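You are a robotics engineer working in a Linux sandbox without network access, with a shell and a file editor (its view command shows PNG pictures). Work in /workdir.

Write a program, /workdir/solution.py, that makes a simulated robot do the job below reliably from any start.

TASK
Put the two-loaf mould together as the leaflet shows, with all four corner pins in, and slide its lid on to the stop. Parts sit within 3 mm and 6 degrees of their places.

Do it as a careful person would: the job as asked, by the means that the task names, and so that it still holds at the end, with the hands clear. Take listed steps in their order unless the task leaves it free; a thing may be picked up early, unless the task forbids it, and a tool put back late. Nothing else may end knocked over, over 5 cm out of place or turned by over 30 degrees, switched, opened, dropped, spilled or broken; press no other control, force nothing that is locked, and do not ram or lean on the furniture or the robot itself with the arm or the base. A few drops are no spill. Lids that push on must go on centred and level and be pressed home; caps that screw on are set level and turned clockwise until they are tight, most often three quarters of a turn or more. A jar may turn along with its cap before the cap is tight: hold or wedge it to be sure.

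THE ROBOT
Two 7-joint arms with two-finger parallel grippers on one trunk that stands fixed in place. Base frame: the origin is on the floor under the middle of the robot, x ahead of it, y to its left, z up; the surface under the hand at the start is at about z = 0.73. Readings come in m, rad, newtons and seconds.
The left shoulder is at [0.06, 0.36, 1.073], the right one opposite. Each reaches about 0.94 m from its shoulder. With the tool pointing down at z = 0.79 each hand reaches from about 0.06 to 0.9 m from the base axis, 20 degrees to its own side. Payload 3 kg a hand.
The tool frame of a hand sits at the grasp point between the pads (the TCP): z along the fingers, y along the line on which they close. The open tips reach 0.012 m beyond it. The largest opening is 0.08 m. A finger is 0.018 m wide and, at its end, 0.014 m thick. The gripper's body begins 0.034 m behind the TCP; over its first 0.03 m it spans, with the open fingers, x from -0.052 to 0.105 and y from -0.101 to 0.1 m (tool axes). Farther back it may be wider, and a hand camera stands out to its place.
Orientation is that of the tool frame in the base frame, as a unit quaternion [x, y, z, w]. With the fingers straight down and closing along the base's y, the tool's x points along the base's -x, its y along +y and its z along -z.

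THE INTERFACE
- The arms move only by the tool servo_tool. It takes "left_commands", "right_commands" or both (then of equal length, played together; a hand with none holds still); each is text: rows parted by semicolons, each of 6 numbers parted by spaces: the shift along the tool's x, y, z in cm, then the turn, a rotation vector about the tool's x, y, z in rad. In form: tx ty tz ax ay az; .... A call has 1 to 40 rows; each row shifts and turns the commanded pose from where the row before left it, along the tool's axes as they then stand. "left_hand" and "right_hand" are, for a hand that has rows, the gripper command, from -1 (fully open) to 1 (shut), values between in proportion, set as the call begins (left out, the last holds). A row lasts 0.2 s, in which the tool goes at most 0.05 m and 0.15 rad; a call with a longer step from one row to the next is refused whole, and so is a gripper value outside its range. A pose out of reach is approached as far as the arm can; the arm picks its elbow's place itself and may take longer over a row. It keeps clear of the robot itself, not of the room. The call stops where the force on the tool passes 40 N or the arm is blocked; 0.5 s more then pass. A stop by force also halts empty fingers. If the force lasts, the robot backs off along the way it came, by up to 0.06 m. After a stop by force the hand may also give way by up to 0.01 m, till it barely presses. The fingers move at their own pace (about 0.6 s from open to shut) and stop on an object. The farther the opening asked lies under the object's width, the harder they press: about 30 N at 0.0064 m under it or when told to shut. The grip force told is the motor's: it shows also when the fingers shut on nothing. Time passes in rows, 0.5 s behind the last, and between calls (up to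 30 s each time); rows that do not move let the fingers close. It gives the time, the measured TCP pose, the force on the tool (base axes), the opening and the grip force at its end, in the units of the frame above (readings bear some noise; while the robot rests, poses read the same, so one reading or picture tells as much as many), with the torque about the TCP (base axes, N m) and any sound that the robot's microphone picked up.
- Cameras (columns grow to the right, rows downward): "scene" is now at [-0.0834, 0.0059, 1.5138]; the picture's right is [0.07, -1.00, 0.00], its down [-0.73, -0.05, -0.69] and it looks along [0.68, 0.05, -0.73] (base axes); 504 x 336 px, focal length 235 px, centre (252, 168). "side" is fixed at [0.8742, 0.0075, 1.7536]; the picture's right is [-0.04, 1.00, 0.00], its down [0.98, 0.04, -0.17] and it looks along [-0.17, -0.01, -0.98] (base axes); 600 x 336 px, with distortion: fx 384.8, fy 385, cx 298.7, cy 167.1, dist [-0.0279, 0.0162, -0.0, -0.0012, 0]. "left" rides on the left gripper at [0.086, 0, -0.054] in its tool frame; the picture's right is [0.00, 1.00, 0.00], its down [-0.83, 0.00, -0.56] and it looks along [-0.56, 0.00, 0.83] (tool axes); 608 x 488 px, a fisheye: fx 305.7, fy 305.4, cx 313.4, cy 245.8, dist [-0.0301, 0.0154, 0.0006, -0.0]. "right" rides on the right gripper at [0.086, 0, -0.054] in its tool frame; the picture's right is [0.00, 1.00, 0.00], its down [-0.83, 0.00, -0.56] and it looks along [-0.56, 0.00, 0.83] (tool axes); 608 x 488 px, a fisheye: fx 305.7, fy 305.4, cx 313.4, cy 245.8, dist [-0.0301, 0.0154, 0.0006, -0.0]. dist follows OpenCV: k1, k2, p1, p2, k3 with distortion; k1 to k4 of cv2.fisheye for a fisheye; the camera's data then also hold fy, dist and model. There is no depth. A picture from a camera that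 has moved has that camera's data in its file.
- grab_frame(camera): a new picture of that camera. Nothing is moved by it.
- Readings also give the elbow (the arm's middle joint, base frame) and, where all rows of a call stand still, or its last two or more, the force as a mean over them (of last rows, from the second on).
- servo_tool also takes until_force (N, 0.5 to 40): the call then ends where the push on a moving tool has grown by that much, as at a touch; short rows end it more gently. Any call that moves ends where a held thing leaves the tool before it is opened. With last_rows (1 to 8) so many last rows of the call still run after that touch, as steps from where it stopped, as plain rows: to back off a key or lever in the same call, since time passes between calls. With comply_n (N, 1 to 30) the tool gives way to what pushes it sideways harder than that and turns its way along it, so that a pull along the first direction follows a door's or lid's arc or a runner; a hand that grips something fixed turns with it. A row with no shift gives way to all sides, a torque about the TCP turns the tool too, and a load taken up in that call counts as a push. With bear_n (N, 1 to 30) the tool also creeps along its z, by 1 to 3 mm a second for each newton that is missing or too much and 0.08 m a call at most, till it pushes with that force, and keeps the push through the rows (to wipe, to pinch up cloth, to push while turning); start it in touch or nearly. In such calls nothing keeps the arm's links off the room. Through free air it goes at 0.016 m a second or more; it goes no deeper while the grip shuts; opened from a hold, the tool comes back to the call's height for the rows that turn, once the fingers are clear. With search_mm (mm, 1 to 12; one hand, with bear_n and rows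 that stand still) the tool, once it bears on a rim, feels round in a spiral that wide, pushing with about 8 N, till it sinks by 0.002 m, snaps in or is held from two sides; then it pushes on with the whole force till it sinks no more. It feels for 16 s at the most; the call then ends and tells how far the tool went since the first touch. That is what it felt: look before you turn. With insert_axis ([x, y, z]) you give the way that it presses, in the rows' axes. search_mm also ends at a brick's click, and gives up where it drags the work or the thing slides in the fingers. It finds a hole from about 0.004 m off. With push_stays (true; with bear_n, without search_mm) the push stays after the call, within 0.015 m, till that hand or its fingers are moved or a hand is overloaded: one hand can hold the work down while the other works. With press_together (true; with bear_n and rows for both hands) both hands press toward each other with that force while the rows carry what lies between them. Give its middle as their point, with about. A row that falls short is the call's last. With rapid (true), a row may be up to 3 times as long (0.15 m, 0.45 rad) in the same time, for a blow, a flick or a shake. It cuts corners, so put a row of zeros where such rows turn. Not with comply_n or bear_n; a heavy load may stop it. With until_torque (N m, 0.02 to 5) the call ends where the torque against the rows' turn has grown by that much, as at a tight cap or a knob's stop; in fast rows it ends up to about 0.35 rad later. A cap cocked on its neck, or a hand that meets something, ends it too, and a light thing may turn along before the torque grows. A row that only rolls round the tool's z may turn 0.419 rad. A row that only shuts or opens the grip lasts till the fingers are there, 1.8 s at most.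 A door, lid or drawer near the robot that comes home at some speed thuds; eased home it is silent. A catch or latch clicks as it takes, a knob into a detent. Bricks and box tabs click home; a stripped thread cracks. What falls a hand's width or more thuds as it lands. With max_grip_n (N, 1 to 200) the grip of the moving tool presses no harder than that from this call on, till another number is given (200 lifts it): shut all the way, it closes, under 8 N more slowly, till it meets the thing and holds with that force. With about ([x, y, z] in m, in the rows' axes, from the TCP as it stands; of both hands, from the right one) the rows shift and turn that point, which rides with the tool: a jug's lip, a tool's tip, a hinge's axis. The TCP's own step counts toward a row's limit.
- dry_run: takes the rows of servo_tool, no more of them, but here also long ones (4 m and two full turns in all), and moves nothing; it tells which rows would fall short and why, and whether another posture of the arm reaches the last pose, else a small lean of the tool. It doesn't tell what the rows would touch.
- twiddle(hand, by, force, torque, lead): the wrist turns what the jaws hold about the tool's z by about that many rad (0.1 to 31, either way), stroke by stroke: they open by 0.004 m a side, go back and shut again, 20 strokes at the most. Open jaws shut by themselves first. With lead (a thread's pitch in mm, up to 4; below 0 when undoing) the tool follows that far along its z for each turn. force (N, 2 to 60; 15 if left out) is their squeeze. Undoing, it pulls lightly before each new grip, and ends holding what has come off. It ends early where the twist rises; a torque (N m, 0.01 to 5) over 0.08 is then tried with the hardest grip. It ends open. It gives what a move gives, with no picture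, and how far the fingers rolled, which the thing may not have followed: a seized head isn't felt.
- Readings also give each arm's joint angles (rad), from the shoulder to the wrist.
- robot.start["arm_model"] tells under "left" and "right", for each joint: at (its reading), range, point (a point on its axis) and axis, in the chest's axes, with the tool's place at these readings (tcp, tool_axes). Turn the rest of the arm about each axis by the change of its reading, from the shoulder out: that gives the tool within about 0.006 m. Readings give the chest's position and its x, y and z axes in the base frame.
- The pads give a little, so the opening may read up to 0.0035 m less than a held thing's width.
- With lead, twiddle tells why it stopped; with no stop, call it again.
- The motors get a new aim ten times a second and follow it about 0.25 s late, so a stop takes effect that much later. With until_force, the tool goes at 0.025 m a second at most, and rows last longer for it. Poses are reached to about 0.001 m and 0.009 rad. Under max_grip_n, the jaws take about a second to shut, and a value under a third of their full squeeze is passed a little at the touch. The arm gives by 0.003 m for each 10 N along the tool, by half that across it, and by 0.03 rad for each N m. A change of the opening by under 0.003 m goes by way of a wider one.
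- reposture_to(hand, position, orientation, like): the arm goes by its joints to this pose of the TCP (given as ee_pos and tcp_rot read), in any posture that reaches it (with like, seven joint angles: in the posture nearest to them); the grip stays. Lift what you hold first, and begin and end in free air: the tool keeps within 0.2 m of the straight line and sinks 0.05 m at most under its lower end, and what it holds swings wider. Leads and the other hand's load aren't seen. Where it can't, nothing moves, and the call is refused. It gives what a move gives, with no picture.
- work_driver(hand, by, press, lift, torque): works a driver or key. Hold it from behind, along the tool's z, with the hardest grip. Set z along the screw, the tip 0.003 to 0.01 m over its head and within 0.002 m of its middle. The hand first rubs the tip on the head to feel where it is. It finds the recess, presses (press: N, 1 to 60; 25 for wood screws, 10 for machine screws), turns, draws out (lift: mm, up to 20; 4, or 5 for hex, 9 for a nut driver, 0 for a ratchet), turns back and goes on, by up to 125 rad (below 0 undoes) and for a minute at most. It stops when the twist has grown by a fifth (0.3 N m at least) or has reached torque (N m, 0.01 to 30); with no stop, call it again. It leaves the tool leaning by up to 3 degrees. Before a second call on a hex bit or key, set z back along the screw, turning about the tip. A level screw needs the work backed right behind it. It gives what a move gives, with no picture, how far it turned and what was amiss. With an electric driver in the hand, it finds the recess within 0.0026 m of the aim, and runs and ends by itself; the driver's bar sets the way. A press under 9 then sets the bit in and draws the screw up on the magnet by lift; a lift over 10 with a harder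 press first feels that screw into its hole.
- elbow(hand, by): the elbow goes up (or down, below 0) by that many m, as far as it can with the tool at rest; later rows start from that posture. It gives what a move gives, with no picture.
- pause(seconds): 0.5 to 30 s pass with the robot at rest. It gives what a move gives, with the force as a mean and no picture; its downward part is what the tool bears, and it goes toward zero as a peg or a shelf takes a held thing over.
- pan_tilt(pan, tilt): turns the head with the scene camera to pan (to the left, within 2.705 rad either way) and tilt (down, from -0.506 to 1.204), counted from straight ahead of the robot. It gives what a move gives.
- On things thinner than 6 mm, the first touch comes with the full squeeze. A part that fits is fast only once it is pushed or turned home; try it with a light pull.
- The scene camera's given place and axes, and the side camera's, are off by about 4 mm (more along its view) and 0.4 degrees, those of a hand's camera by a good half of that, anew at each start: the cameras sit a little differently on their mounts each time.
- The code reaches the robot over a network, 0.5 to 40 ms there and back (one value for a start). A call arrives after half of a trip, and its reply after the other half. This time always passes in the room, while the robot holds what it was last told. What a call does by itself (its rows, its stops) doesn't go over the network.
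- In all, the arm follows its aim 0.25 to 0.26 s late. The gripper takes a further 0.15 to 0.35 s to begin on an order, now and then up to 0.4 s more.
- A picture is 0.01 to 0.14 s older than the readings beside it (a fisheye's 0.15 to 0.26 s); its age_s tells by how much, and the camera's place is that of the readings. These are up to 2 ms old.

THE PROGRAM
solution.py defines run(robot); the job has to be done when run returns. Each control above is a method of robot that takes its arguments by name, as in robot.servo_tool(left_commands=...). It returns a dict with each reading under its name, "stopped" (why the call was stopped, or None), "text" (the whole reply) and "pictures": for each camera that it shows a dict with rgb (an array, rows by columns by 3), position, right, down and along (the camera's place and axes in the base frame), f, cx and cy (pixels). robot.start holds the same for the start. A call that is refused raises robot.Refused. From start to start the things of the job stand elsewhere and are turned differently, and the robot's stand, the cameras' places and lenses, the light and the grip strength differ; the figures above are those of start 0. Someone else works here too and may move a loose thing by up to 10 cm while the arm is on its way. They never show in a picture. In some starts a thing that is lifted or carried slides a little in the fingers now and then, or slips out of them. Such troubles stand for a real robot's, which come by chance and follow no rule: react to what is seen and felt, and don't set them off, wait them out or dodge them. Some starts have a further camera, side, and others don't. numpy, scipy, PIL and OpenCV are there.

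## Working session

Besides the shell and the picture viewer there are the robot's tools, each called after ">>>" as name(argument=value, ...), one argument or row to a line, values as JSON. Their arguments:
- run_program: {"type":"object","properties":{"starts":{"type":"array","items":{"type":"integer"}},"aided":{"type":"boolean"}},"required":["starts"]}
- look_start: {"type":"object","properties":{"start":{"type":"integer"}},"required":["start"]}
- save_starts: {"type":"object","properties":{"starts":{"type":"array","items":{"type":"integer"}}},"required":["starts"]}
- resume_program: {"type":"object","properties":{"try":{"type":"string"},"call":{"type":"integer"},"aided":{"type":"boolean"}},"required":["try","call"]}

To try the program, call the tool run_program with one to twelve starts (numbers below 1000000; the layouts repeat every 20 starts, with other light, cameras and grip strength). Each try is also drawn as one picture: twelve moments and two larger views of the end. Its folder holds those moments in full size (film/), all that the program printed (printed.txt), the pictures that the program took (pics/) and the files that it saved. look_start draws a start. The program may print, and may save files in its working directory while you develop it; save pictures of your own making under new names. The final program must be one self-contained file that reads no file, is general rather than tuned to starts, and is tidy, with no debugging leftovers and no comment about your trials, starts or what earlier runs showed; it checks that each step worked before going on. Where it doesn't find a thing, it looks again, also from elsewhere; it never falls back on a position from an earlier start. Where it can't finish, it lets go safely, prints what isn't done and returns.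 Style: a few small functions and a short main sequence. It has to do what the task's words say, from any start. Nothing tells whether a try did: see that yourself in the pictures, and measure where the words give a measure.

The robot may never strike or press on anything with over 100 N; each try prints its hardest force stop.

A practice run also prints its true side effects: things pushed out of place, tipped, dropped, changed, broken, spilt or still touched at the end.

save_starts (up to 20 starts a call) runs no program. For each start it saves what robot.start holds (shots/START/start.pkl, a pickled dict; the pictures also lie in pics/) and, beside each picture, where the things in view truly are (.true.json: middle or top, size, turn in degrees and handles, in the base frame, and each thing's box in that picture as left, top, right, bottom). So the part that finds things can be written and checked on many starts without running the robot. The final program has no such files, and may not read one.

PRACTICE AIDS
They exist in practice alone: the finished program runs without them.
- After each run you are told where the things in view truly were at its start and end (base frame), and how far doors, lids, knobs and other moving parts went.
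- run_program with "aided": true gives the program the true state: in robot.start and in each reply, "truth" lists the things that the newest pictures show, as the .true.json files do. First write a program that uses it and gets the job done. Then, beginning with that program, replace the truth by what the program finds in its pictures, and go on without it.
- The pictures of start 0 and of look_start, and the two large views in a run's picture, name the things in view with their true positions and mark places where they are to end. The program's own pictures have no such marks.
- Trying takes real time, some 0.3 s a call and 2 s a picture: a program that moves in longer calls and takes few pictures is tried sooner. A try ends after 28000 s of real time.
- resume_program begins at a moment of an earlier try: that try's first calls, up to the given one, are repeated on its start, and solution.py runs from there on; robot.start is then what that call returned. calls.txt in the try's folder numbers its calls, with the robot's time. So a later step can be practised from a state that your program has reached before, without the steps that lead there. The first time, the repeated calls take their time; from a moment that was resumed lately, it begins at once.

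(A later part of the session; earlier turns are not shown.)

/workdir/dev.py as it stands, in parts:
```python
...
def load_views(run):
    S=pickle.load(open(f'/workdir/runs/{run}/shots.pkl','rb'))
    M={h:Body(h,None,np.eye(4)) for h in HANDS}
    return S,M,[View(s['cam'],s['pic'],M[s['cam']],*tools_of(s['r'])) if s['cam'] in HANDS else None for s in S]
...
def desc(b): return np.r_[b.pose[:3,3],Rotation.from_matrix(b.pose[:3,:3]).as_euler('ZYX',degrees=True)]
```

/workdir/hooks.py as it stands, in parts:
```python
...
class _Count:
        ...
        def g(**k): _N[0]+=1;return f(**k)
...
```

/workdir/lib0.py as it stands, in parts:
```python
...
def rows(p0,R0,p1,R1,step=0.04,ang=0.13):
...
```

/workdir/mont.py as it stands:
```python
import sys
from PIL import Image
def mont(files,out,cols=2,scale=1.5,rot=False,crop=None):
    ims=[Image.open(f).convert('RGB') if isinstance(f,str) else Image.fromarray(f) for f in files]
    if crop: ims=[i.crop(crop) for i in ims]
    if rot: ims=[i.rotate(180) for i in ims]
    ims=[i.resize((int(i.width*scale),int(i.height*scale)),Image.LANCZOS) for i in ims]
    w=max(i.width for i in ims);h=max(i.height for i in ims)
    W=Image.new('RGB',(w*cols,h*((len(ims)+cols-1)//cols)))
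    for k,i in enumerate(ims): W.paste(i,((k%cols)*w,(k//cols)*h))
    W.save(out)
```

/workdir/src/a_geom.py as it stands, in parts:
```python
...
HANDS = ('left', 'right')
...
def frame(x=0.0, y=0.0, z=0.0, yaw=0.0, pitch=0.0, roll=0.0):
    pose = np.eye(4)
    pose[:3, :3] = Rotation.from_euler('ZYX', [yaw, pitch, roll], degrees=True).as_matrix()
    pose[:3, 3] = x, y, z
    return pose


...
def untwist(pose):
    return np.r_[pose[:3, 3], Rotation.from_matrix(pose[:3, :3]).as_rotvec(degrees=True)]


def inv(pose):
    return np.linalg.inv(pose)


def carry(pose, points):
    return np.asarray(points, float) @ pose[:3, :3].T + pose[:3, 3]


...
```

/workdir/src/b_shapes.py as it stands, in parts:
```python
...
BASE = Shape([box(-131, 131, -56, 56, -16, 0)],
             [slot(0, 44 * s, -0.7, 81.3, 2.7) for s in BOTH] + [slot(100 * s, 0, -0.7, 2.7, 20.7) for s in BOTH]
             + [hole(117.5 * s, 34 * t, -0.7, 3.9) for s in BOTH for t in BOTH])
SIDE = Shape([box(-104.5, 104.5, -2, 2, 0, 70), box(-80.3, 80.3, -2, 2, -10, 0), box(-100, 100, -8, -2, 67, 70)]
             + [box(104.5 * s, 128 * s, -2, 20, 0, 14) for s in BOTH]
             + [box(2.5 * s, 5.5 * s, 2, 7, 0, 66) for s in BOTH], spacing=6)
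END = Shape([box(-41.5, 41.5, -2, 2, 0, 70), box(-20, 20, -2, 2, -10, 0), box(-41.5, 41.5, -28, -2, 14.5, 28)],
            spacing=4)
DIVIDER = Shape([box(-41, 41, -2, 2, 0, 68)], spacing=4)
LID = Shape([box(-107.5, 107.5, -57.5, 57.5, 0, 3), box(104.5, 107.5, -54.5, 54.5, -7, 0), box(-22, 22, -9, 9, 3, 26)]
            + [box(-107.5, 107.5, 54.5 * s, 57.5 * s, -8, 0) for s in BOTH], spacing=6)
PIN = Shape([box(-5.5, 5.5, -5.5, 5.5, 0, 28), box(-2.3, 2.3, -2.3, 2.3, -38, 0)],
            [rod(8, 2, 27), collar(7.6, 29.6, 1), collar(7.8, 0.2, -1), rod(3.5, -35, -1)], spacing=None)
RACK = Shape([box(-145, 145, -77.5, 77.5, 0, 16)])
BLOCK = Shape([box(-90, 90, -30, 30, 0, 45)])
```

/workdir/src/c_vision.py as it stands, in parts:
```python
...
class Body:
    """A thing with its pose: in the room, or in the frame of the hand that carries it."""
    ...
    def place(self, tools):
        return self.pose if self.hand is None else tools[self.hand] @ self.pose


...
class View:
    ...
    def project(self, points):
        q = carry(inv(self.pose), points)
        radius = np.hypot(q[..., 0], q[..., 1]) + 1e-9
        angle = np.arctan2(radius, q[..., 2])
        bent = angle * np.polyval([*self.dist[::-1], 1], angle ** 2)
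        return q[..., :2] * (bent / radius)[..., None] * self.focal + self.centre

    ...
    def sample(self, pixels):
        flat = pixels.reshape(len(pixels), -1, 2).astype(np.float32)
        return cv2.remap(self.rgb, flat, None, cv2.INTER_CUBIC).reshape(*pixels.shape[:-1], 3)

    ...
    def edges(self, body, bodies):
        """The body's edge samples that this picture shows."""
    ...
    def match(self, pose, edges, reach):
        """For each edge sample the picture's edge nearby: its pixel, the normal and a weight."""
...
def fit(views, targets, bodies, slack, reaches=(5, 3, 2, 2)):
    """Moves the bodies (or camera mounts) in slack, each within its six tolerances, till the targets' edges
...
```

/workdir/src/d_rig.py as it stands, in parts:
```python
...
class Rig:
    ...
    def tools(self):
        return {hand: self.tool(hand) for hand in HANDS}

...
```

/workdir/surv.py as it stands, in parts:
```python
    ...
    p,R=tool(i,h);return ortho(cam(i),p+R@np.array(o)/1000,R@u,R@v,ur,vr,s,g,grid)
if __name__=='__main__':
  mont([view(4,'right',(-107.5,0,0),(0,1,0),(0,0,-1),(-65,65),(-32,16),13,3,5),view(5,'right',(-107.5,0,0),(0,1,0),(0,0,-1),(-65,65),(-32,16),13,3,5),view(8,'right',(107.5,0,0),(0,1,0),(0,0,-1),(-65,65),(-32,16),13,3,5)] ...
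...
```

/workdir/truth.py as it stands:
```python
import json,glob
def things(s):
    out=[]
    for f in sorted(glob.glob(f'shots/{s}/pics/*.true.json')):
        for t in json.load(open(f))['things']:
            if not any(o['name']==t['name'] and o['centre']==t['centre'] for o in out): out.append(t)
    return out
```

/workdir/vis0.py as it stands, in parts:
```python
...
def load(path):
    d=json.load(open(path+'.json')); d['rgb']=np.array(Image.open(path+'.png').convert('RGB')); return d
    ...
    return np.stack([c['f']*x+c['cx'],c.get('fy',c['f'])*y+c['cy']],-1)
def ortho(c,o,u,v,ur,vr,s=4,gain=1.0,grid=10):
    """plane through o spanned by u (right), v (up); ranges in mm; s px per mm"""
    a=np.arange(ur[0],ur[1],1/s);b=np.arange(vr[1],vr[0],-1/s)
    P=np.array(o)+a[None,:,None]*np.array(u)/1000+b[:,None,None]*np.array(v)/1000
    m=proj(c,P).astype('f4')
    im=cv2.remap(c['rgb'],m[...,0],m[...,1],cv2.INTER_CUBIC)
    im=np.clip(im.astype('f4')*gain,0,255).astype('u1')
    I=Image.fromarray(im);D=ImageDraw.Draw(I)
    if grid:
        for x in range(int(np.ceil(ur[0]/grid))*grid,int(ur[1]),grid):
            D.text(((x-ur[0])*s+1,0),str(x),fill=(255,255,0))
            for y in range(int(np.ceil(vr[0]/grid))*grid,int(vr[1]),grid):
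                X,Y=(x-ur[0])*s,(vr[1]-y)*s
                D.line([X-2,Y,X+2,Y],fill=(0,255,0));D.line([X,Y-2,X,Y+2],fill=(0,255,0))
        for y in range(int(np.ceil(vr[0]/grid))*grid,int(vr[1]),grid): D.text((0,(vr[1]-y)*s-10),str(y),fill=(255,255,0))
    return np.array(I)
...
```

View /workdir/v/a.png

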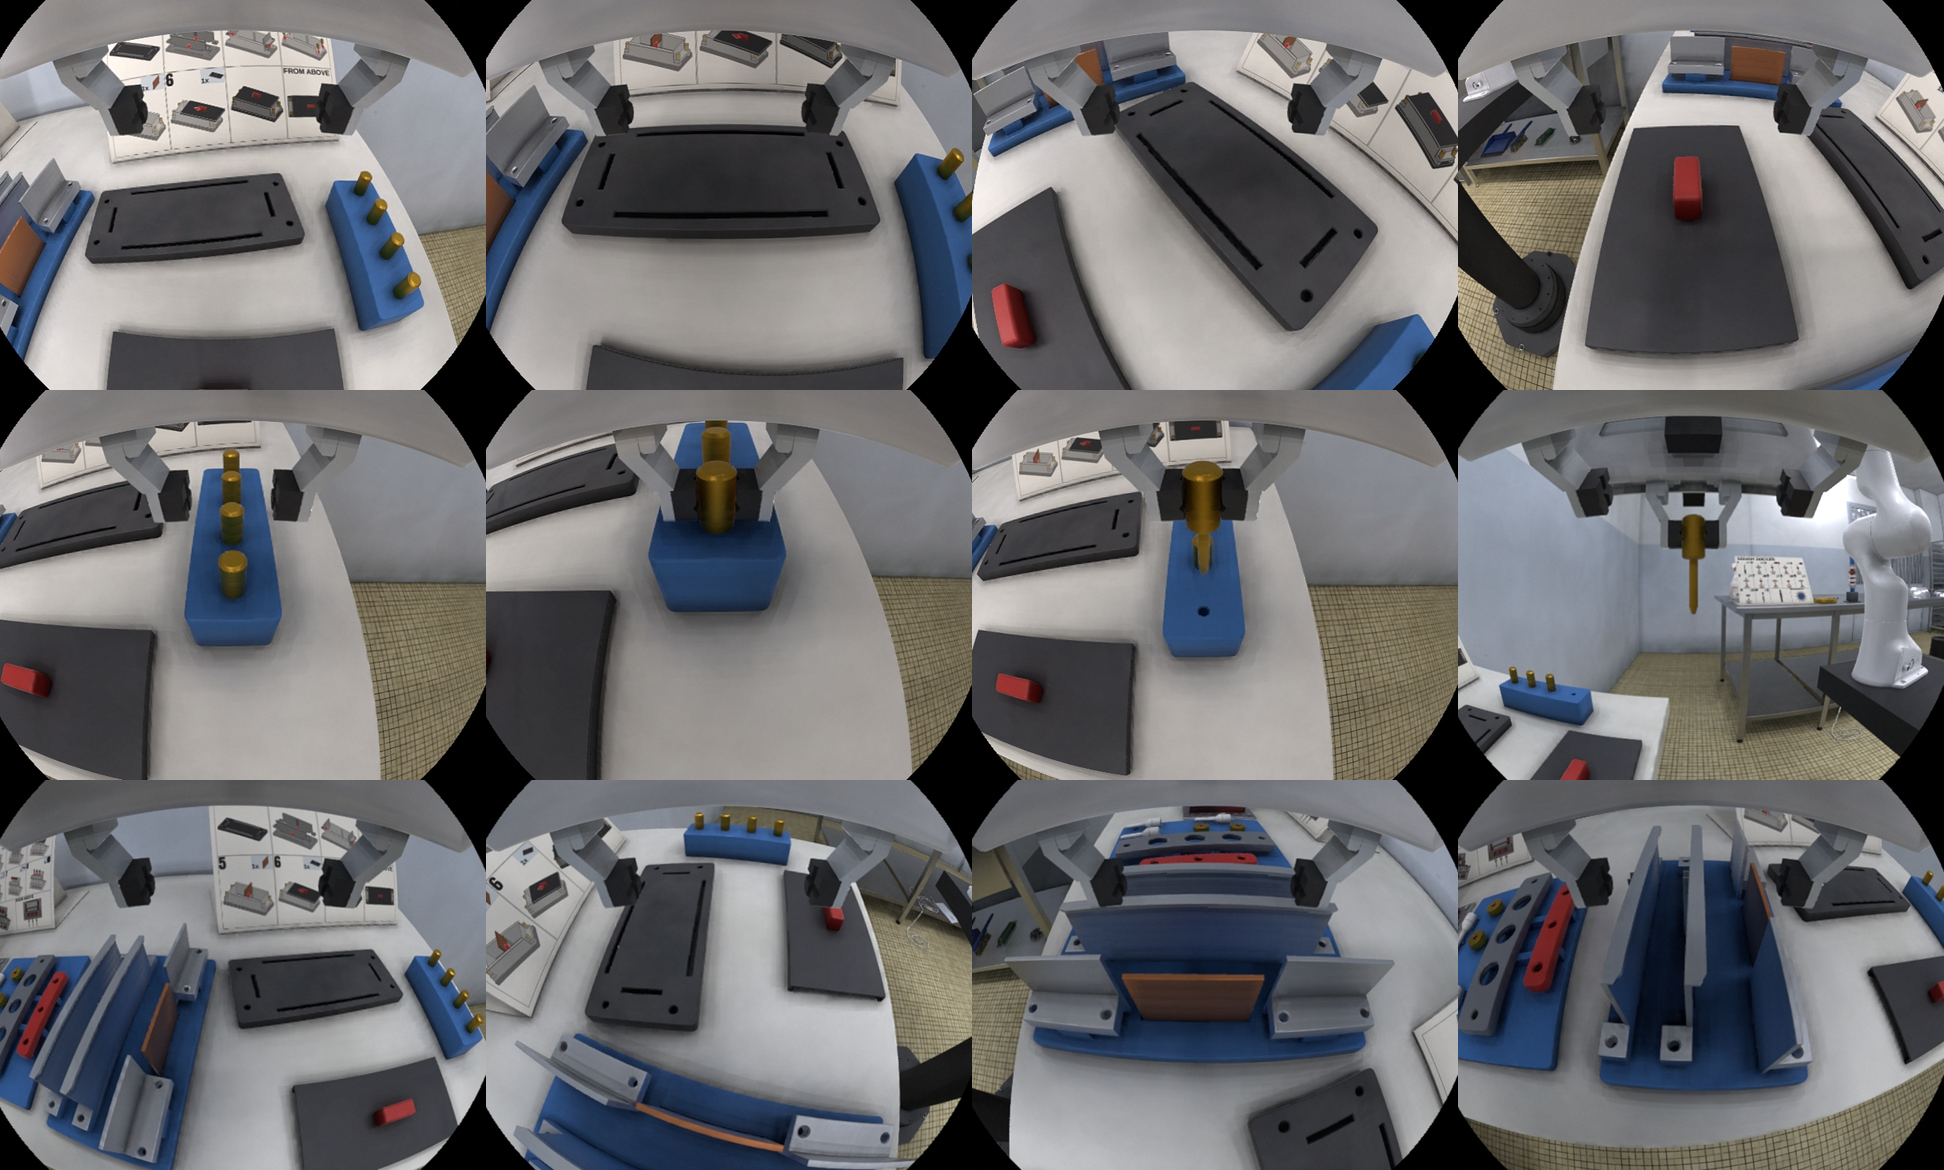

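```bash
cd /workdir; cat > t.py <<'E'
from dev import *
S,M,V=load_views('007_start0')
P,MM=pickle.load(open('s0fit.pkl','rb'))
print(P.keys())
sh=dict(base=BASE,lid=LID,rack=RACK,e1=END,e2=END,d=DIVIDER,s1=SIDE,s2=SIDE,block=BLOCK)
B={n:Body(n,sh.get(n,PIN),P[n]) for n in P}
for h in HANDS: M[h].pose=MM[h]
for n in B: print(n,desc(B[n]))
if 'block' not in B: B['block']=Body('block',BLOCK,frame(771,-277,730,1))
for k,x in enumerate((703,748,793,838)): B[f'p{k}']=Body('pin',PIN,frame(x,-278+k,775))
L=list(B.values())
Vs=V[:11]+V[15:26]
t=time.time()
sl={b:(3,3,2,2,1,1) for b in L}
for h in HANDS: sl[M[h]]=(3,3,3,1,1,1)
q=fit(Vs,L,L,sl,(4,3,2,2,2));print(q,time.time()-t)
for n in B: print(n,desc(B[n]))
for h in HANDS: print(h,untwist(M[h].pose))
pickle.dump(({n:b.pose for n,b in B.items()},{h:M[h].pose for h in HANDS}),open('s7fit.pkl','wb'))
for i,v in enumerate(V[:26]):
    if i in (11,12,13,14):continue
    keep=M[v.hand].pose
    q=fit([v],L,L,{M[v.hand]:(3,3,3,1,1,1)},(2,2,2))
    print(i,round(q,2),'true-reported',untwist(inv(keep)@M[v.hand].pose),' mount',untwist(inv(inv(V[1].tools['right'])@V[1].nominal)@inv(v.tools[v.hand])@v.nominal))
    M[v.hand].pose=keep
E
python3 t.py
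```

```text
dict_keys(['base', 'lid', 'rack', 's1', 's2', 'e1', 'e2', 'd', 'blk'])
base [833.52 -65.9  745.28 -81.98   0.     0.  ]
lid [ 627.   -111.5   737.53  -88.4     0.      0.  ]
rack [736.16 182.46 728.39  -6.31   0.15   0.22]
s1 [736.75 194.29 745.62  -6.34   0.09   0.48]
s2 [741.46 237.59 745.66  -6.35   0.19   0.15]
e1 [638.23 153.45 745.56  -6.36  -0.12   0.59]
e2 [824.92 132.06 745.4   -6.34   0.02   0.15]
d [730.99 137.53 734.33  -6.36   0.    -0.17]
blk [ 770.47 -277.97  729.38    1.14    0.42   -0.05]
0.8447001817080557 40.733354568481445
base [833.59 -65.99 744.97 -81.96  -0.04  -0.22]
lid [ 627.17 -111.46  737.02  -88.26   -0.06    0.37]
rack [735.96 182.45 727.89  -6.31  -0.03   0.17]
s1 [737.16 194.58 744.74  -6.34  -0.04   0.45]
s2 [741.98 238.1  744.75  -6.34  -0.05   0.25]
e1 [638.05 153.25 744.53  -6.42  -0.08   0.46]
e2 [825.09 132.25 744.58  -6.31  -0.     0.25]
d [730.9  137.53 733.8   -6.35   0.04  -0.05]
blk [ 770.47 -277.97  729.38    1.14    0.42   -0.05]
block [ 770.77 -277.32  728.6     1.03    0.16    0.4 ]
p0 [ 703.25 -279.02  772.99    0.15   -0.27   -0.22]
p1 [ 748.44 -277.8   772.96    0.03   -0.52    0.12]
p2 [ 793.38 -277.1   772.7    -0.11   -0.16    0.02]
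p3 [ 838.45 -276.13  772.92    0.06   -0.6    -0.23]
left [ 1.02 -2.73 -2.7   0.11 -0.05 -0.06]
right [-1.54  1.44 -0.96 -0.32 -0.1   0.12]
0 0.92 true-reported [ 0.5  -0.23 -0.44 -0.07 -0.07  0.01]  mount [ 0.19  0.14  0.27 -0.04  0.08  0.06]
1 0.88 true-reported [ 0.69 -0.27  0.35 -0.08 -0.1  -0.01]  mount [ 0.  0.  0. -0. -0.  0.]
2 0.84 true-reported [ 0.35 -0.52 -0.06 -0.1  -0.08 -0.02]  mount [ 0.42  0.29  0.55 -0.08  0.05  0.05]
3 0.83 true-reported [ 0.38  0.18 -0.01  0.05 -0.12 -0.02]  mount [ 0.39 -0.4  -0.2   0.02  0.12  0.11]
4 0.84 true-reported [ 0.53  0.5   0.24  0.05 -0.05 -0.06]  mount [ 0.79 -0.25 -0.53 -0.02  0.09  0.09]
5 0.91 true-reported [ 0.02 -0.06  0.11  0.02 -0.04 -0.01]  mount [ 1.15  0.35  0.01 -0.04  0.04  0.15]
6 0.92 true-reported [-0.13  0.15 -0.26  0.02  0.07  0.  ]  mount [ 0.92 -0.57 -0.   -0.05  0.09  0.2 ]
7 0.85 true-reported [ 0.4  -0.24  0.06 -0.03 -0.06 -0.05]  mount [ 0.27 -0.07  0.09  0.    0.06  0.08]
8 0.86 true-reported [ 0.03  0.17 -0.16  0.   -0.06 -0.01]  mount [ 0.28  0.06 -0.08  0.06  0.04  0.06]
9 0.86 true-reported [ 0.01 -0.12 -0.06 -0.05 -0.   -0.04]  mount [ 0.71 -0.1  -0.05  0.09  0.13  0.13]
10 0.88 true-reported [ 0.24 -0.41 -0.53 -0.12 -0.19 -0.04]  mount [ 0.56 -0.08  0.11  0.02  0.05  0.19]
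15 0.86 true-reported [ 0.   -0.28 -0.22 -0.07  0.01  0.01]  mount [ 1.03  0.56 -1.19  0.04 -0.03  0.1 ]
16 0.88 true-reported [-0.38 -0.21 -0.17 -0.07  0.04  0.01]  mount [ 0.57  0.38 -0.94 -0.13  0.05  0.11]
17 0.85 true-reported [ 0.2  -0.09  0.29 -0.06  0.   -0.01]  mount [ 0.5   0.29 -0.86 -0.06  0.03  0.06]
18 0.88 true-reported [ 0.48  0.4  -0.55  0.1  -0.04  0.05]  mount [ 0.43  0.81 -0.02 -0.09  0.14  0.19]
19 0.87 true-reported [ 0.29 -0.46 -0.01 -0.08 -0.08 -0.  ]  mount [ 0.02  0.69 -0.87 -0.15  0.08  0.08]
20 0.88 true-reported [ 0.04  0.08 -0.67  0.08 -0.03  0.03]  mount [ 1.08  0.68 -0.55  0.04 -0.03  0.03]
21 0.91 true-reported [ 0.26  0.09  0.08  0.04 -0.03 -0.  ]  mount [ 0.81  0.81 -0.69  0.04  0.07  0.12]
22 0.78 true-reported [-0.2  -0.54  0.1  -0.06  0.02 -0.02]  mount [ 1.03  0.57 -1.08  0.07  0.    0.04]
23 0.78 true-reported [-0.26 -0.21  0.15 -0.06  0.08  0.  ]  mount [ 0.93  0.52 -0.99  0.03  0.01  0.07]
24 0.79 true-reported [ 0.41  0.22 -0.27  0.1  -0.05 -0.02]  mount [ 0.11  0.23 -0.73 -0.09 -0.02  0.07]
25 0.77 true-reported [-0.02 -0.24  0.11 -0.03 -0.02  0.01]  mount [ 0.43  1.16 -0.29  0.01  0.15  0.16]
```

```bash
cd /workdir; cat > t.py <<'E'
from truth import things
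import numpy as np,pickle,os
for s in range(20):
    T=things(s);g=lambda n:[t for t in T if t['name']==n]
    st=pickle.load(open(f'shots/{s}/start.pkl','rb'))
    f=lambda t:f"({t['centre'][0]*1000:.0f},{t['centre'][1]*1000:.0f},{t['yaw']:.0f})"
    e=max(g('short mould end'),key=lambda t:t['centre'][0]);p=max(g('brass corner pin'),key=lambda t:t['centre'][0])
    de=np.hypot(e['centre'][0]-.06,e['centre'][1]+.013-.36);dp=np.hypot(p['centre'][0]-.06,p['centre'][1]+.36)
    print(s,'base',f(g('black mould base')[0]),g('black mould base')[0]['foot_top_z'],'lid',f(g('black sliding lid')[0]),'rack',f(g('slotted holder')[0]),'blk',f(g('pin holder')[0]),f'farend {de:.3f} farpin {dp:.3f}',list(st['pictures']),st['chest position'],st['left_ee_pos'],st['right_ee_pos'])
E
python3 t.py
```

```text
0 base (834,-66,-82) [0.73, 0.746] lid (628,-111,-88) rack (736,182,-6) blk (771,-277,1) farend 0.797 farpin 0.783 ['scene', 'right', 'left', 'side'] [-0.0001, 0.0001, 1.0729] [0.4945, 0.2525, 1.064] [0.5735, -0.2176, 1.0417]
1 base (842,-77,-89) [0.73, 0.746] lid (662,-105,-100) rack (747,201,-8) blk (744,-304,-17) farend 0.801 farpin 0.749 ['scene', 'right', 'left', 'side'] [-0.0, 0.0, 1.0731] [0.6221, 0.2977, 1.034] [0.6092, -0.264, 1.0505]
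2 base (816,-109,-95) [0.73, 0.746] lid (659,-98,-82) rack (733,194,-13) blk (784,-318,8) farend 0.786 farpin 0.793 ['scene', 'right', 'left', 'side'] [0.0, -0.0001, 1.0731] [0.5557, 0.242, 0.9907] [0.5819, -0.3126, 1.0168]Traceback (most recent call last):
  File "/workdir/t.py", line 9, in <module>
    print(s,'base',f(g('black mould base')[0]),g('black mould base')[0]['foot_top_z'],'lid',f(g('black sliding lid')[0]),'rack',f(g('slotted holder')[0]),'blk',f(g('pin holder')[0]),f'farend {de:.3f} farpin {dp:.3f}',list(st['pictures']),st['chest position'],st['left_ee_pos'],st['right_ee_pos'])
                                                                                                                                  ~~~~~~~~~~~~~~~~~~~^^^
IndexError: list index out of range
```

```bash
cd /workdir; cat > t2.py <<'E'
from vis0 import *
from mont import mont
import pickle
ims=[]
for s in range(20):
    st=pickle.load(open(f'shots/{s}/start.pkl','rb'));P=st['pictures']
    c=P['side'] if 'side' in P else P['scene']
    im=ortho(c,(0,0,.73),(0,-1,0),(1,0,0),(-400,450),(450,1100),s=0.55,gain=1.2,grid=50)
    ims.append(im)
mont(ims,'v/a.png',4,1)
E
python3 t2.py
```

```text
(no output)
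```

View /workdir/v/a.png

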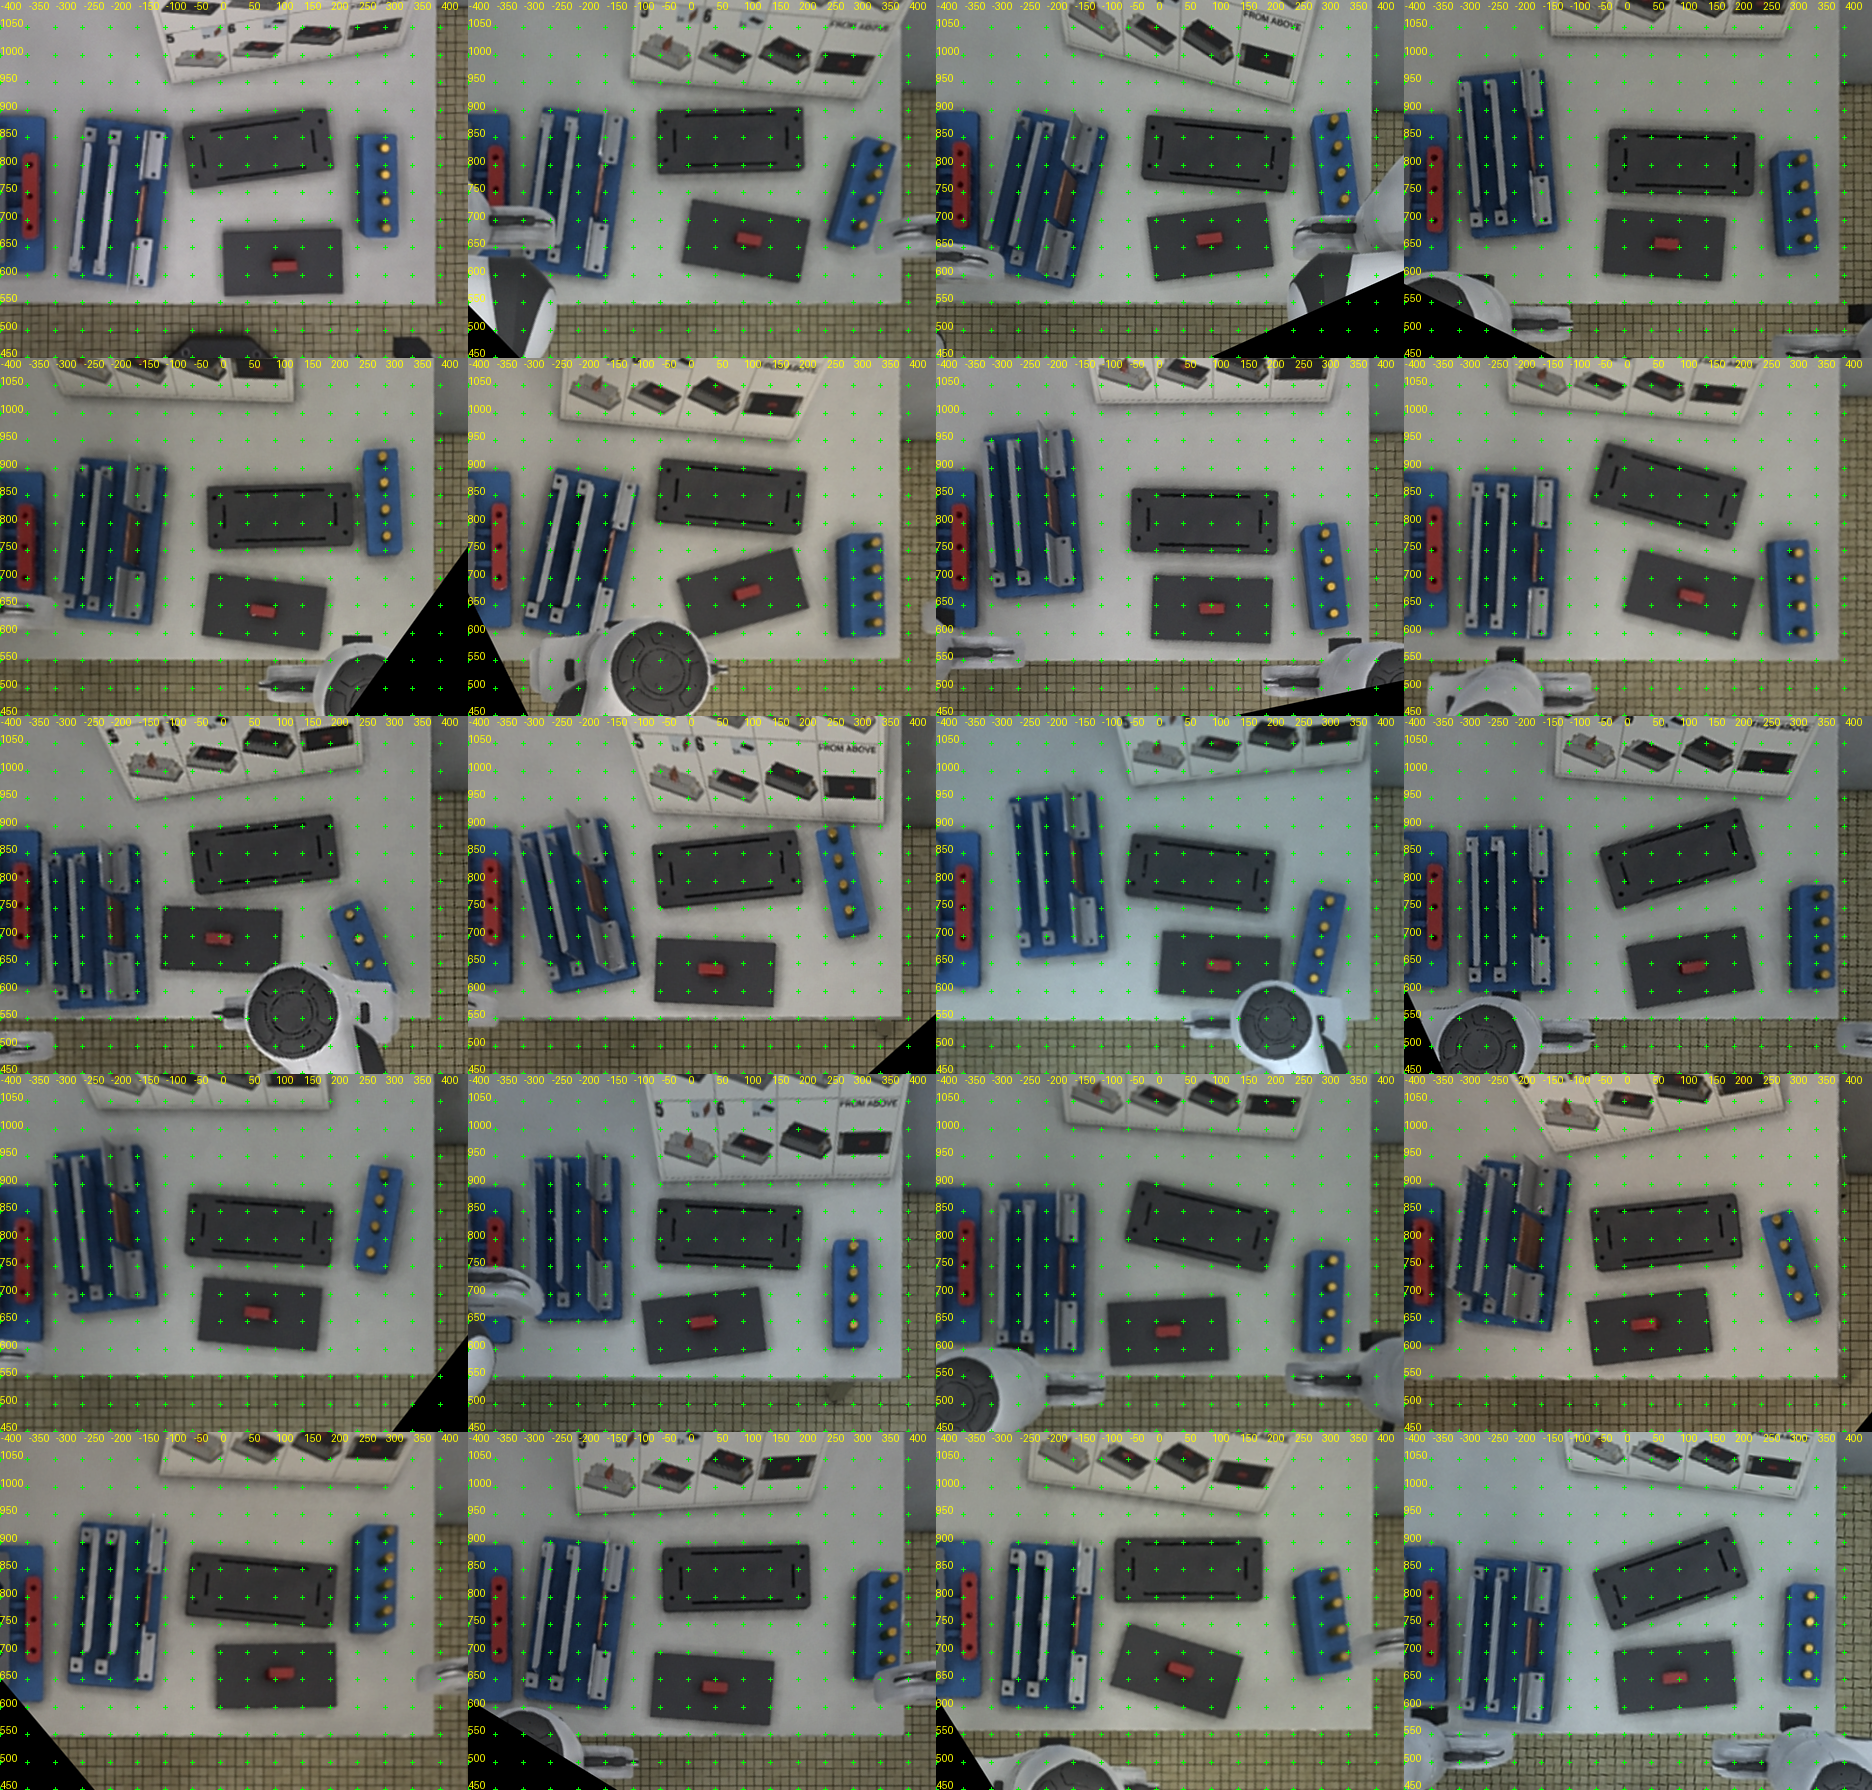

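```bash
cd /workdir; python3 - <<'E'
from truth import things
import collections
c=collections.Counter()
for s in range(20):
    for t in things(s): c[t['name']]+=1
print(c)
print([t['name'] for t in things(3)])
E
cat > t.py <<'E'
from truth import things
import numpy as np,pickle,os
for s in range(20):
    T=things(s);g=lambda n:[t for t in T if n in t['name']]
    st=pickle.load(open(f'shots/{s}/start.pkl','rb'))
    f=lambda t:f"({t[0]['centre'][0]*1000:.0f},{t[0]['centre'][1]*1000:.0f},{t[0]['yaw']:.0f})" if t else '-'
    e=max(g('mould end'),key=lambda t:t['centre'][0]);p=max(g('corner pin'),key=lambda t:t['centre'][0])
    de=np.hypot(e['centre'][0]-.06,e['centre'][1]+.013-.36);dp=np.hypot(p['centre'][0]-.06,p['centre'][1]+.36)
    print(s,'base',f(g('base')),'lid',f(g('lid')),'rack',f(g('slotted holder')),'blk',f(g('pin holder')),f'farend {de:.3f} farpin {dp:.3f}',len(st['pictures']),st['left_ee_pos'],st['right_ee_pos'])
E
python3 t.py
```

```text
Counter({'brass corner pin': 80, 'long mould side': 40, 'short mould end': 40, 'black mould base': 20, 'black sliding lid': 20, 'copper divider': 20, 'white nozzle': 19, 'red press bar': 18, 'grey clamp plate': 18, 'slotted holder': 17, 'pin holder': 15, 'ribbed drying board': 5, 'steel barrel': 1, 'brass thumb nut': 1})
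['black mould base', 'black sliding lid', 'long mould side', 'short mould end', 'long mould side', 'short mould end', 'copper divider', 'brass corner pin', 'brass corner pin', 'brass corner pin', 'brass corner pin', 'pin holder', 'red press bar', 'grey clamp plate']
0 base (834,-66,-82) lid (628,-111,-88) rack (736,182,-6) blk (771,-277,1) farend 0.797 farpin 0.783 4 [0.4945, 0.2525, 1.064] [0.5735, -0.2176, 1.0417]
1 base (842,-77,-89) lid (662,-105,-100) rack (747,201,-8) blk (744,-304,-17) farend 0.801 farpin 0.749 4 [0.6221, 0.2977, 1.034] [0.6092, -0.264, 1.0505]
2 base (816,-109,-95) lid (659,-98,-82) rack (733,194,-13) blk (784,-318,8) farend 0.786 farpin 0.793 4 [0.5557, 0.242, 0.9907] [0.5819, -0.3126, 1.0168]
3 base (804,-99,-92) lid (655,-69,-94) rack - blk (726,-297,4) farend 0.875 farpin 0.737 4 [0.5203, 0.2002, 1.077] [0.4895, -0.2272, 1.0736]
4 base (811,-110,-88) lid (638,-82,-97) rack (764,188,-6) blk - farend 0.822 farpin 0.841 4 [0.615, 0.2139, 1.0554] [0.5379, -0.2293, 1.0502]
5 base (843,-77,-96) lid (669,-100,-75) rack (738,193,-12) blk (679,-303,1) farend 0.791 farpin 0.689 4 [0.5364, 0.1712, 1.0569] [0.5935, -0.2777, 1.054]
6 base (800,-91,-91) lid (642,-104,-92) rack (813,215,4) blk (697,-302,6) farend 0.869 farpin 0.707 4 [0.5612, 0.2254, 1.0312] [0.5266, -0.2646, 0.9978]
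7 base (855,-76,-105) lid (669,-114,-104) rack (738,203,-3) blk (677,-290,3) farend 0.796 farpin 0.689 4 [0.5669, 0.1713, 0.9922] [0.4781, -0.2327, 1.0321]
8 base (846,-87,-83) lid (692,-9,-92) rack (715,210,3) blk (664,-266,21) farend 0.774 farpin 0.678 4 [0.518, 0.2432, 0.9823] [0.5596, -0.2001, 1.0539]
9 base (816,-75,-84) lid (630,-51,-93) rack (750,192,12) blk - farend 0.815 farpin 0.796 4 [0.496, 0.2315, 1.0245] [0.4483, -0.7367, 0.9704]
10 base (815,-81,-97) lid (647,-115,-94) rack - blk (687,-292,-12) farend 0.878 farpin 0.695 4 [0.4693, 0.7143, 0.9756] [0.5419, -0.192, 1.0137]
11 base (840,-95,-74) lid (643,-118,-80) rack (747,205,1) blk (695,-330,1) farend 0.805 farpin 0.704 4 [0.5392, 0.1818, 1.0158] [0.5366, -0.2976, 1.0643]
12 base (811,-74,-94) lid (658,-75,-95) rack (811,202,6) blk - farend 0.871 farpin 0.831 4 [0.5577, 0.2183, 1.0505] [0.4491, -0.7362, 0.9833]
13 base (808,-75,-93) lid (643,-30,-83) rack (798,199,1) blk - farend 0.855 farpin 0.705 4 [0.5692, 0.2304, 1.0641] [0.4483, -0.7368, 1.0037]
14 base (820,-80,-103) lid (630,-20,-87) rack (734,209,-1) blk (681,-294,-2) farend 0.791 farpin 0.692 4 [0.5488, 0.1683, 1.0384] [0.5604, -0.2424, 1.0694]
15 base (809,-83,-84) lid (641,-51,-83) rack (785,186,-7) blk - farend 0.843 farpin 0.752 4 [0.575, 0.2717, 1.0334] [0.4431, -0.7422, 0.9739]
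16 base (810,-72,-95) lid (657,-99,-89) rack - blk (824,-266,-2) farend 0.839 farpin 0.836 4 [0.3716, 0.6414, 1.0467] [0.592, -0.2725, 0.9933]
17 base (830,-83,-89) lid (632,-40,-94) rack (751,203,-7) blk (740,-330,-2) farend 0.806 farpin 0.748 4 [0.4899, 0.2187, 1.013] [0.5738, -0.2541, 1.0542]
18 base (837,-52,-90) lid (656,-32,-107) rack (736,198,-4) blk (739,-283,8) farend 0.794 farpin 0.750 4 [0.4857, 0.212, 1.0315] [0.6368, -0.2437, 1.0076]
19 base (833,-86,-71) lid (655,-95,-84) rack (720,199,-4) blk (730,-324,-2) farend 0.778 farpin 0.739 4 [0.5797, 0.2142, 0.983] [0.5739, -0.2439, 1.0077]
```

```bash
cd /workdir; cat > shapefit.py <<'E'
from dev import *
def faces(V,B,bodies,reach=2):
    """offset of every face of the shape shared by the bodies B"""
    keys={};rows=[];rhs=[];W=[]
    for v in V:
        for b in B:
            e=v.edges(b,bodies)
            if not len(e):continue
            P=b.place(v.tools);u=v.project(carry(P,e[:,0]));q,n,w=v.match(P,e,reach)
            for k in range(len(e)):
                if w[k]<0.2: continue
                r={}
                ns=[e[k,2],e[k,3]] if not e[k,4].any() else [-e[k,4]]
                for m in ns:
                    ax=np.argmax(abs(m))
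                    if abs(m[ax])<0.99: key=('round',round(float(e[k,0,2])) if abs(e[k,1,2])<.5 else round(float(np.hypot(*e[k,0,:2])),1));f=0.5 if abs(e[k,1,2])>.5 else 1
                    else:
                        c=e[k,0,ax];s=np.sign(m[ax]);f=1
                        if ax==0 and c<0 and b.shape is not LID: c,s=-c,-s
                        key=('xyz'[ax],round(float(c),1),int(s),'rim' if e[k,4].any() else '')
                    g=((v.project(carry(P,e[k,0]+0.1*m))-u[k])*n[k]).sum()/0.1*f
                    j=keys.setdefault(key,len(keys));r[j]=r.get(j,0)+g
                rows.append(r);rhs.append(((q[k]-u[k])*n[k]).sum());W.append(w[k])
    A=np.zeros((len(rows),len(keys)))
    for i,r in enumerate(rows):
        for j,g in r.items():A[i,j]=g
    y=np.array(rhs);W=np.array(W);x=np.zeros(len(keys))
    for s in (2,1,.7,.5,.5,.5):
        w=W/(1+((A@x-y)/s)**2)**2;H=(A.T*w)@A+np.eye(len(x))*.3;x=np.linalg.solve(H,(A.T*w)@y)
    sd=np.sqrt(np.diag(np.linalg.inv(H)))*.5
    for k in sorted(keys,key=str): print('  ',k,f'{x[keys[k]]:+.2f} +-{sd[keys[k]]:.2f} n={(A[:,keys[k]]!=0).sum()}')
if __name__=='__main__':
    S,M,V=load_views('007_start0')
    P,MM=pickle.load(open('s7fit.pkl','rb'));P.pop('blk')
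    sh=dict(base=BASE,lid=LID,rack=RACK,e1=END,e2=END,d=DIVIDER,s1=SIDE,s2=SIDE,block=BLOCK)
    B={n:Body(n,sh.get(n,PIN),P[n]) for n in P}
    for h in HANDS: M[h].pose=MM[h]
    L=list(B.values());Vs=V[:11]+V[15:26]
    for names in (['base'],['lid'],['s1','s2'],['e1','e2'],['d'],['rack'],['block'],['p0','p1','p2','p3']):
        print(names);faces(Vs,[B[n] for n in names],L,3)
E
python3 shapefit.py
```

```text
['base']
   ('round', -1) -0.17 +-0.05 n=244
   ('x', 102.7, 1, 'rim') +0.45 +-0.05 n=198
   ('x', 113.6, -1, 'rim') +0.19 +-0.09 n=62
   ('x', 121.4, 1, 'rim') -0.29 +-0.10 n=61
   ('x', 131.0, 1, '') +0.04 +-0.04 n=488
   ('x', 81.3, 1, 'rim') -0.08 +-0.09 n=66
   ('x', 97.3, -1, 'rim') -0.17 +-0.05 n=199
   ('y', -20.7, -1, 'rim') -0.11 +-0.11 n=34
   ('y', -30.1, 1, 'rim') -0.22 +-0.11 n=32
   ('y', -37.9, -1, 'rim') -0.18 +-0.11 n=32
   ('y', -41.3, 1, 'rim') -0.16 +-0.03 n=420
   ('y', -46.7, -1, 'rim') -0.08 +-0.03 n=417
   ('y', -56.0, -1, '') -0.10 +-0.03 n=803
   ('y', 20.7, 1, 'rim') +0.26 +-0.13 n=32
   ('y', 30.1, -1, 'rim') -0.61 +-0.14 n=29
   ('y', 37.9, 1, 'rim') +0.07 +-0.14 n=26
   ('y', 41.3, -1, 'rim') -0.71 +-0.04 n=340
   ('y', 46.7, 1, 'rim') +0.01 +-0.04 n=327
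   ('y', 56.0, 1, '') +0.14 +-0.05 n=501
   ('z', -16.0, -1, '') -0.68 +-0.08 n=218
   ('z', 0.0, 1, '') -0.42 +-0.03 n=1442
['lid']
   ('x', -107.5, -1, '') -0.03 +-0.04 n=483
   ('x', -22.0, -1, '') -0.77 +-0.09 n=113
   ('x', 107.5, 1, '') -0.02 +-0.04 n=326
   ('x', 22.0, 1, '') -0.66 +-0.09 n=80
   ('y', -54.5, 1, '') -1.98 +-0.30 n=12
   ('y', -57.5, -1, '') -0.09 +-0.04 n=426
   ('y', -9.0, -1, '') -0.71 +-0.06 n=153
   ('y', 54.5, -1, '') +0.06 +-0.23 n=18
   ('y', 57.5, 1, '') -0.05 +-0.02 n=1051
   ('y', 9.0, 1, '') -0.16 +-0.07 n=160
   ('z', -7.0, -1, '') -0.22 +-0.17 n=60
   ('z', -8.0, -1, '') +0.02 +-0.08 n=348
   ('z', 0.0, -1, '') -2.89 +-0.11 n=102
   ('z', 26.0, 1, '') -0.54 +-0.06 n=276
   ('z', 3.0, 1, '') +0.05 +-0.03 n=1544
['s1', 's2']
   ('x', 100.0, 1, '') -0.30 +-0.31 n=43
   ('x', 104.5, -1, '') +1.55 +-0.08 n=51
   ('x', 104.5, 1, '') -0.51 +-0.04 n=297
   ('x', 128.0, 1, '') +0.06 +-0.06 n=113
   ('x', 2.5, -1, '') +0.03 +-0.08 n=58
   ('x', 5.5, 1, '') +0.20 +-0.07 n=74
   ('y', -2.0, -1, '') -0.13 +-0.04 n=351
   ('y', -8.0, -1, '') +0.69 +-0.02 n=968
   ('y', 2.0, 1, '') +0.14 +-0.02 n=645
   ('y', 20.0, 1, '') -1.16 +-0.06 n=82
   ('y', 7.0, 1, '') +0.18 +-0.04 n=126
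   ('z', 0.0, -1, '') -1.16 +-0.18 n=108
   ('z', 14.0, 1, '') -0.28 +-0.08 n=218
   ('z', 66.0, 1, '') +0.01 +-0.14 n=49
   ('z', 67.0, -1, '') -0.42 +-0.05 n=401
   ('z', 70.0, 1, '') +0.30 +-0.02 n=1148
['e1', 'e2']
   ('x', 41.5, 1, '') -0.08 +-0.02 n=1476
   ('y', -2.0, -1, '') -0.09 +-0.02 n=934
   ('y', -28.0, -1, '') +0.05 +-0.02 n=946
   ('y', 2.0, 1, '') -0.14 +-0.02 n=841
   ('z', 0.0, -1, '') -1.73 +-0.14 n=117
   ('z', 14.5, -1, '') -0.55 +-0.05 n=461
   ('z', 28.0, 1, '') -0.02 +-0.04 n=734
   ('z', 70.0, 1, '') -0.11 +-0.02 n=825
['d']
   ('x', 41.0, 1, '') +0.06 +-0.03 n=429
   ('y', -2.0, -1, '') -0.03 +-0.03 n=538
   ('y', 2.0, 1, '') -0.06 +-0.03 n=390
   ('z', 68.0, 1, '') +0.03 +-0.03 n=543
['rack']
   ('x', 145.0, 1, '') -0.03 +-0.05 n=236
   ('y', -77.5, -1, '') -0.00 +-0.04 n=465
   ('y', 77.5, 1, '') -0.34 +-0.11 n=43
   ('z', 16.0, 1, '') +0.04 +-0.05 n=664
['block']
   ('x', 90.0, 1, '') -0.32 +-0.06 n=292
   ('y', -30.0, -1, '') -0.47 +-0.05 n=174
   ('y', 30.0, 1, '') -0.12 +-0.04 n=355
   ('z', 45.0, 1, '') +0.14 +-0.04 n=533
['p0', 'p1', 'p2', 'p3']
   ('round', 30) +0.22 +-0.03 n=441
   ('round', 8.0) -0.25 +-0.02 n=835
   ('x', 7.6, 1, '') +0.15 +-0.08 n=56
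   ('y', -7.6, -1, '') +0.06 +-0.10 n=27
   ('y', 7.6, 1, '') +0.18 +-0.13 n=29
   ('z', 29.6, 1, '') -0.00 +-0.03 n=553
```

```bash
cd /workdir; cat > t.py <<'E'
from dev import *
S,M,V=load_views('007_start0')
P,MM=pickle.load(open('s7fit.pkl','rb'));P.pop('blk')
sh=dict(base=BASE,lid=LID,rack=RACK,e1=END,e2=END,d=DIVIDER,s1=SIDE,s2=SIDE,block=BLOCK)
B={n:Body(n,sh.get(n,PIN),P[n]) for n in P}
for h in HANDS: M[h].pose=MM[h]
L=list(B.values())
def ortho(v,T,u,w,ur,wr,s,gain=1.5,grid=5):
    a=np.arange(ur[0],ur[1],1/s);b=np.arange(wr[1],wr[0],-1/s)
    p=a[None,:,None]*np.array(u)+b[:,None,None]*np.array(w)
    im=np.clip(v.sample(v.project(carry(T,p)))*gain,0,255).astype('u1').copy()
    for x in range(int(np.ceil(ur[0]/grid))*grid,int(ur[1]),grid):
        cv2.putText(im,str(x),(int((x-ur[0])*s),10),0,.35,(255,255,0))
        for y in range(int(np.ceil(wr[0]/grid))*grid,int(wr[1]),grid): cv2.circle(im,(int((x-ur[0])*s),int((wr[1]-y)*s)),1,(0,255,0),-1)
    for y in range(int(np.ceil(wr[0]/grid))*grid,int(wr[1]),grid): cv2.putText(im,str(y),(0,int((wr[1]-y)*s)),0,.35,(255,255,0))
    return im
if __name__=='__main__':
  ims=[ortho(V[14],V[14].tools['right'],(0,1,0),(0,0,1),(-25,25),(-70,20),9),ortho(V[14],V[14].tools['right'],(1,0,0),(0,0,1),(-25,25),(-70,20),9),ortho(V[13],V[13].tools['right'],(0,1,0),(0,0,1),(-25,25),(-70,20),9),ortho(V[9],B['p1'].pose,(1,0,0),(0,0,1),(-25,25),(-40,50),9)]
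  mont(ims,'v/a.png',4,1)
E
python3 t.py; python3 - <<'E'
s=open('/workdir/t.py').read()
i=s.index('def ortho');j=s.index("if __name__")
open('/workdir/dev.py','a').write(s[i:j])
E
```

```text
(no output)
```

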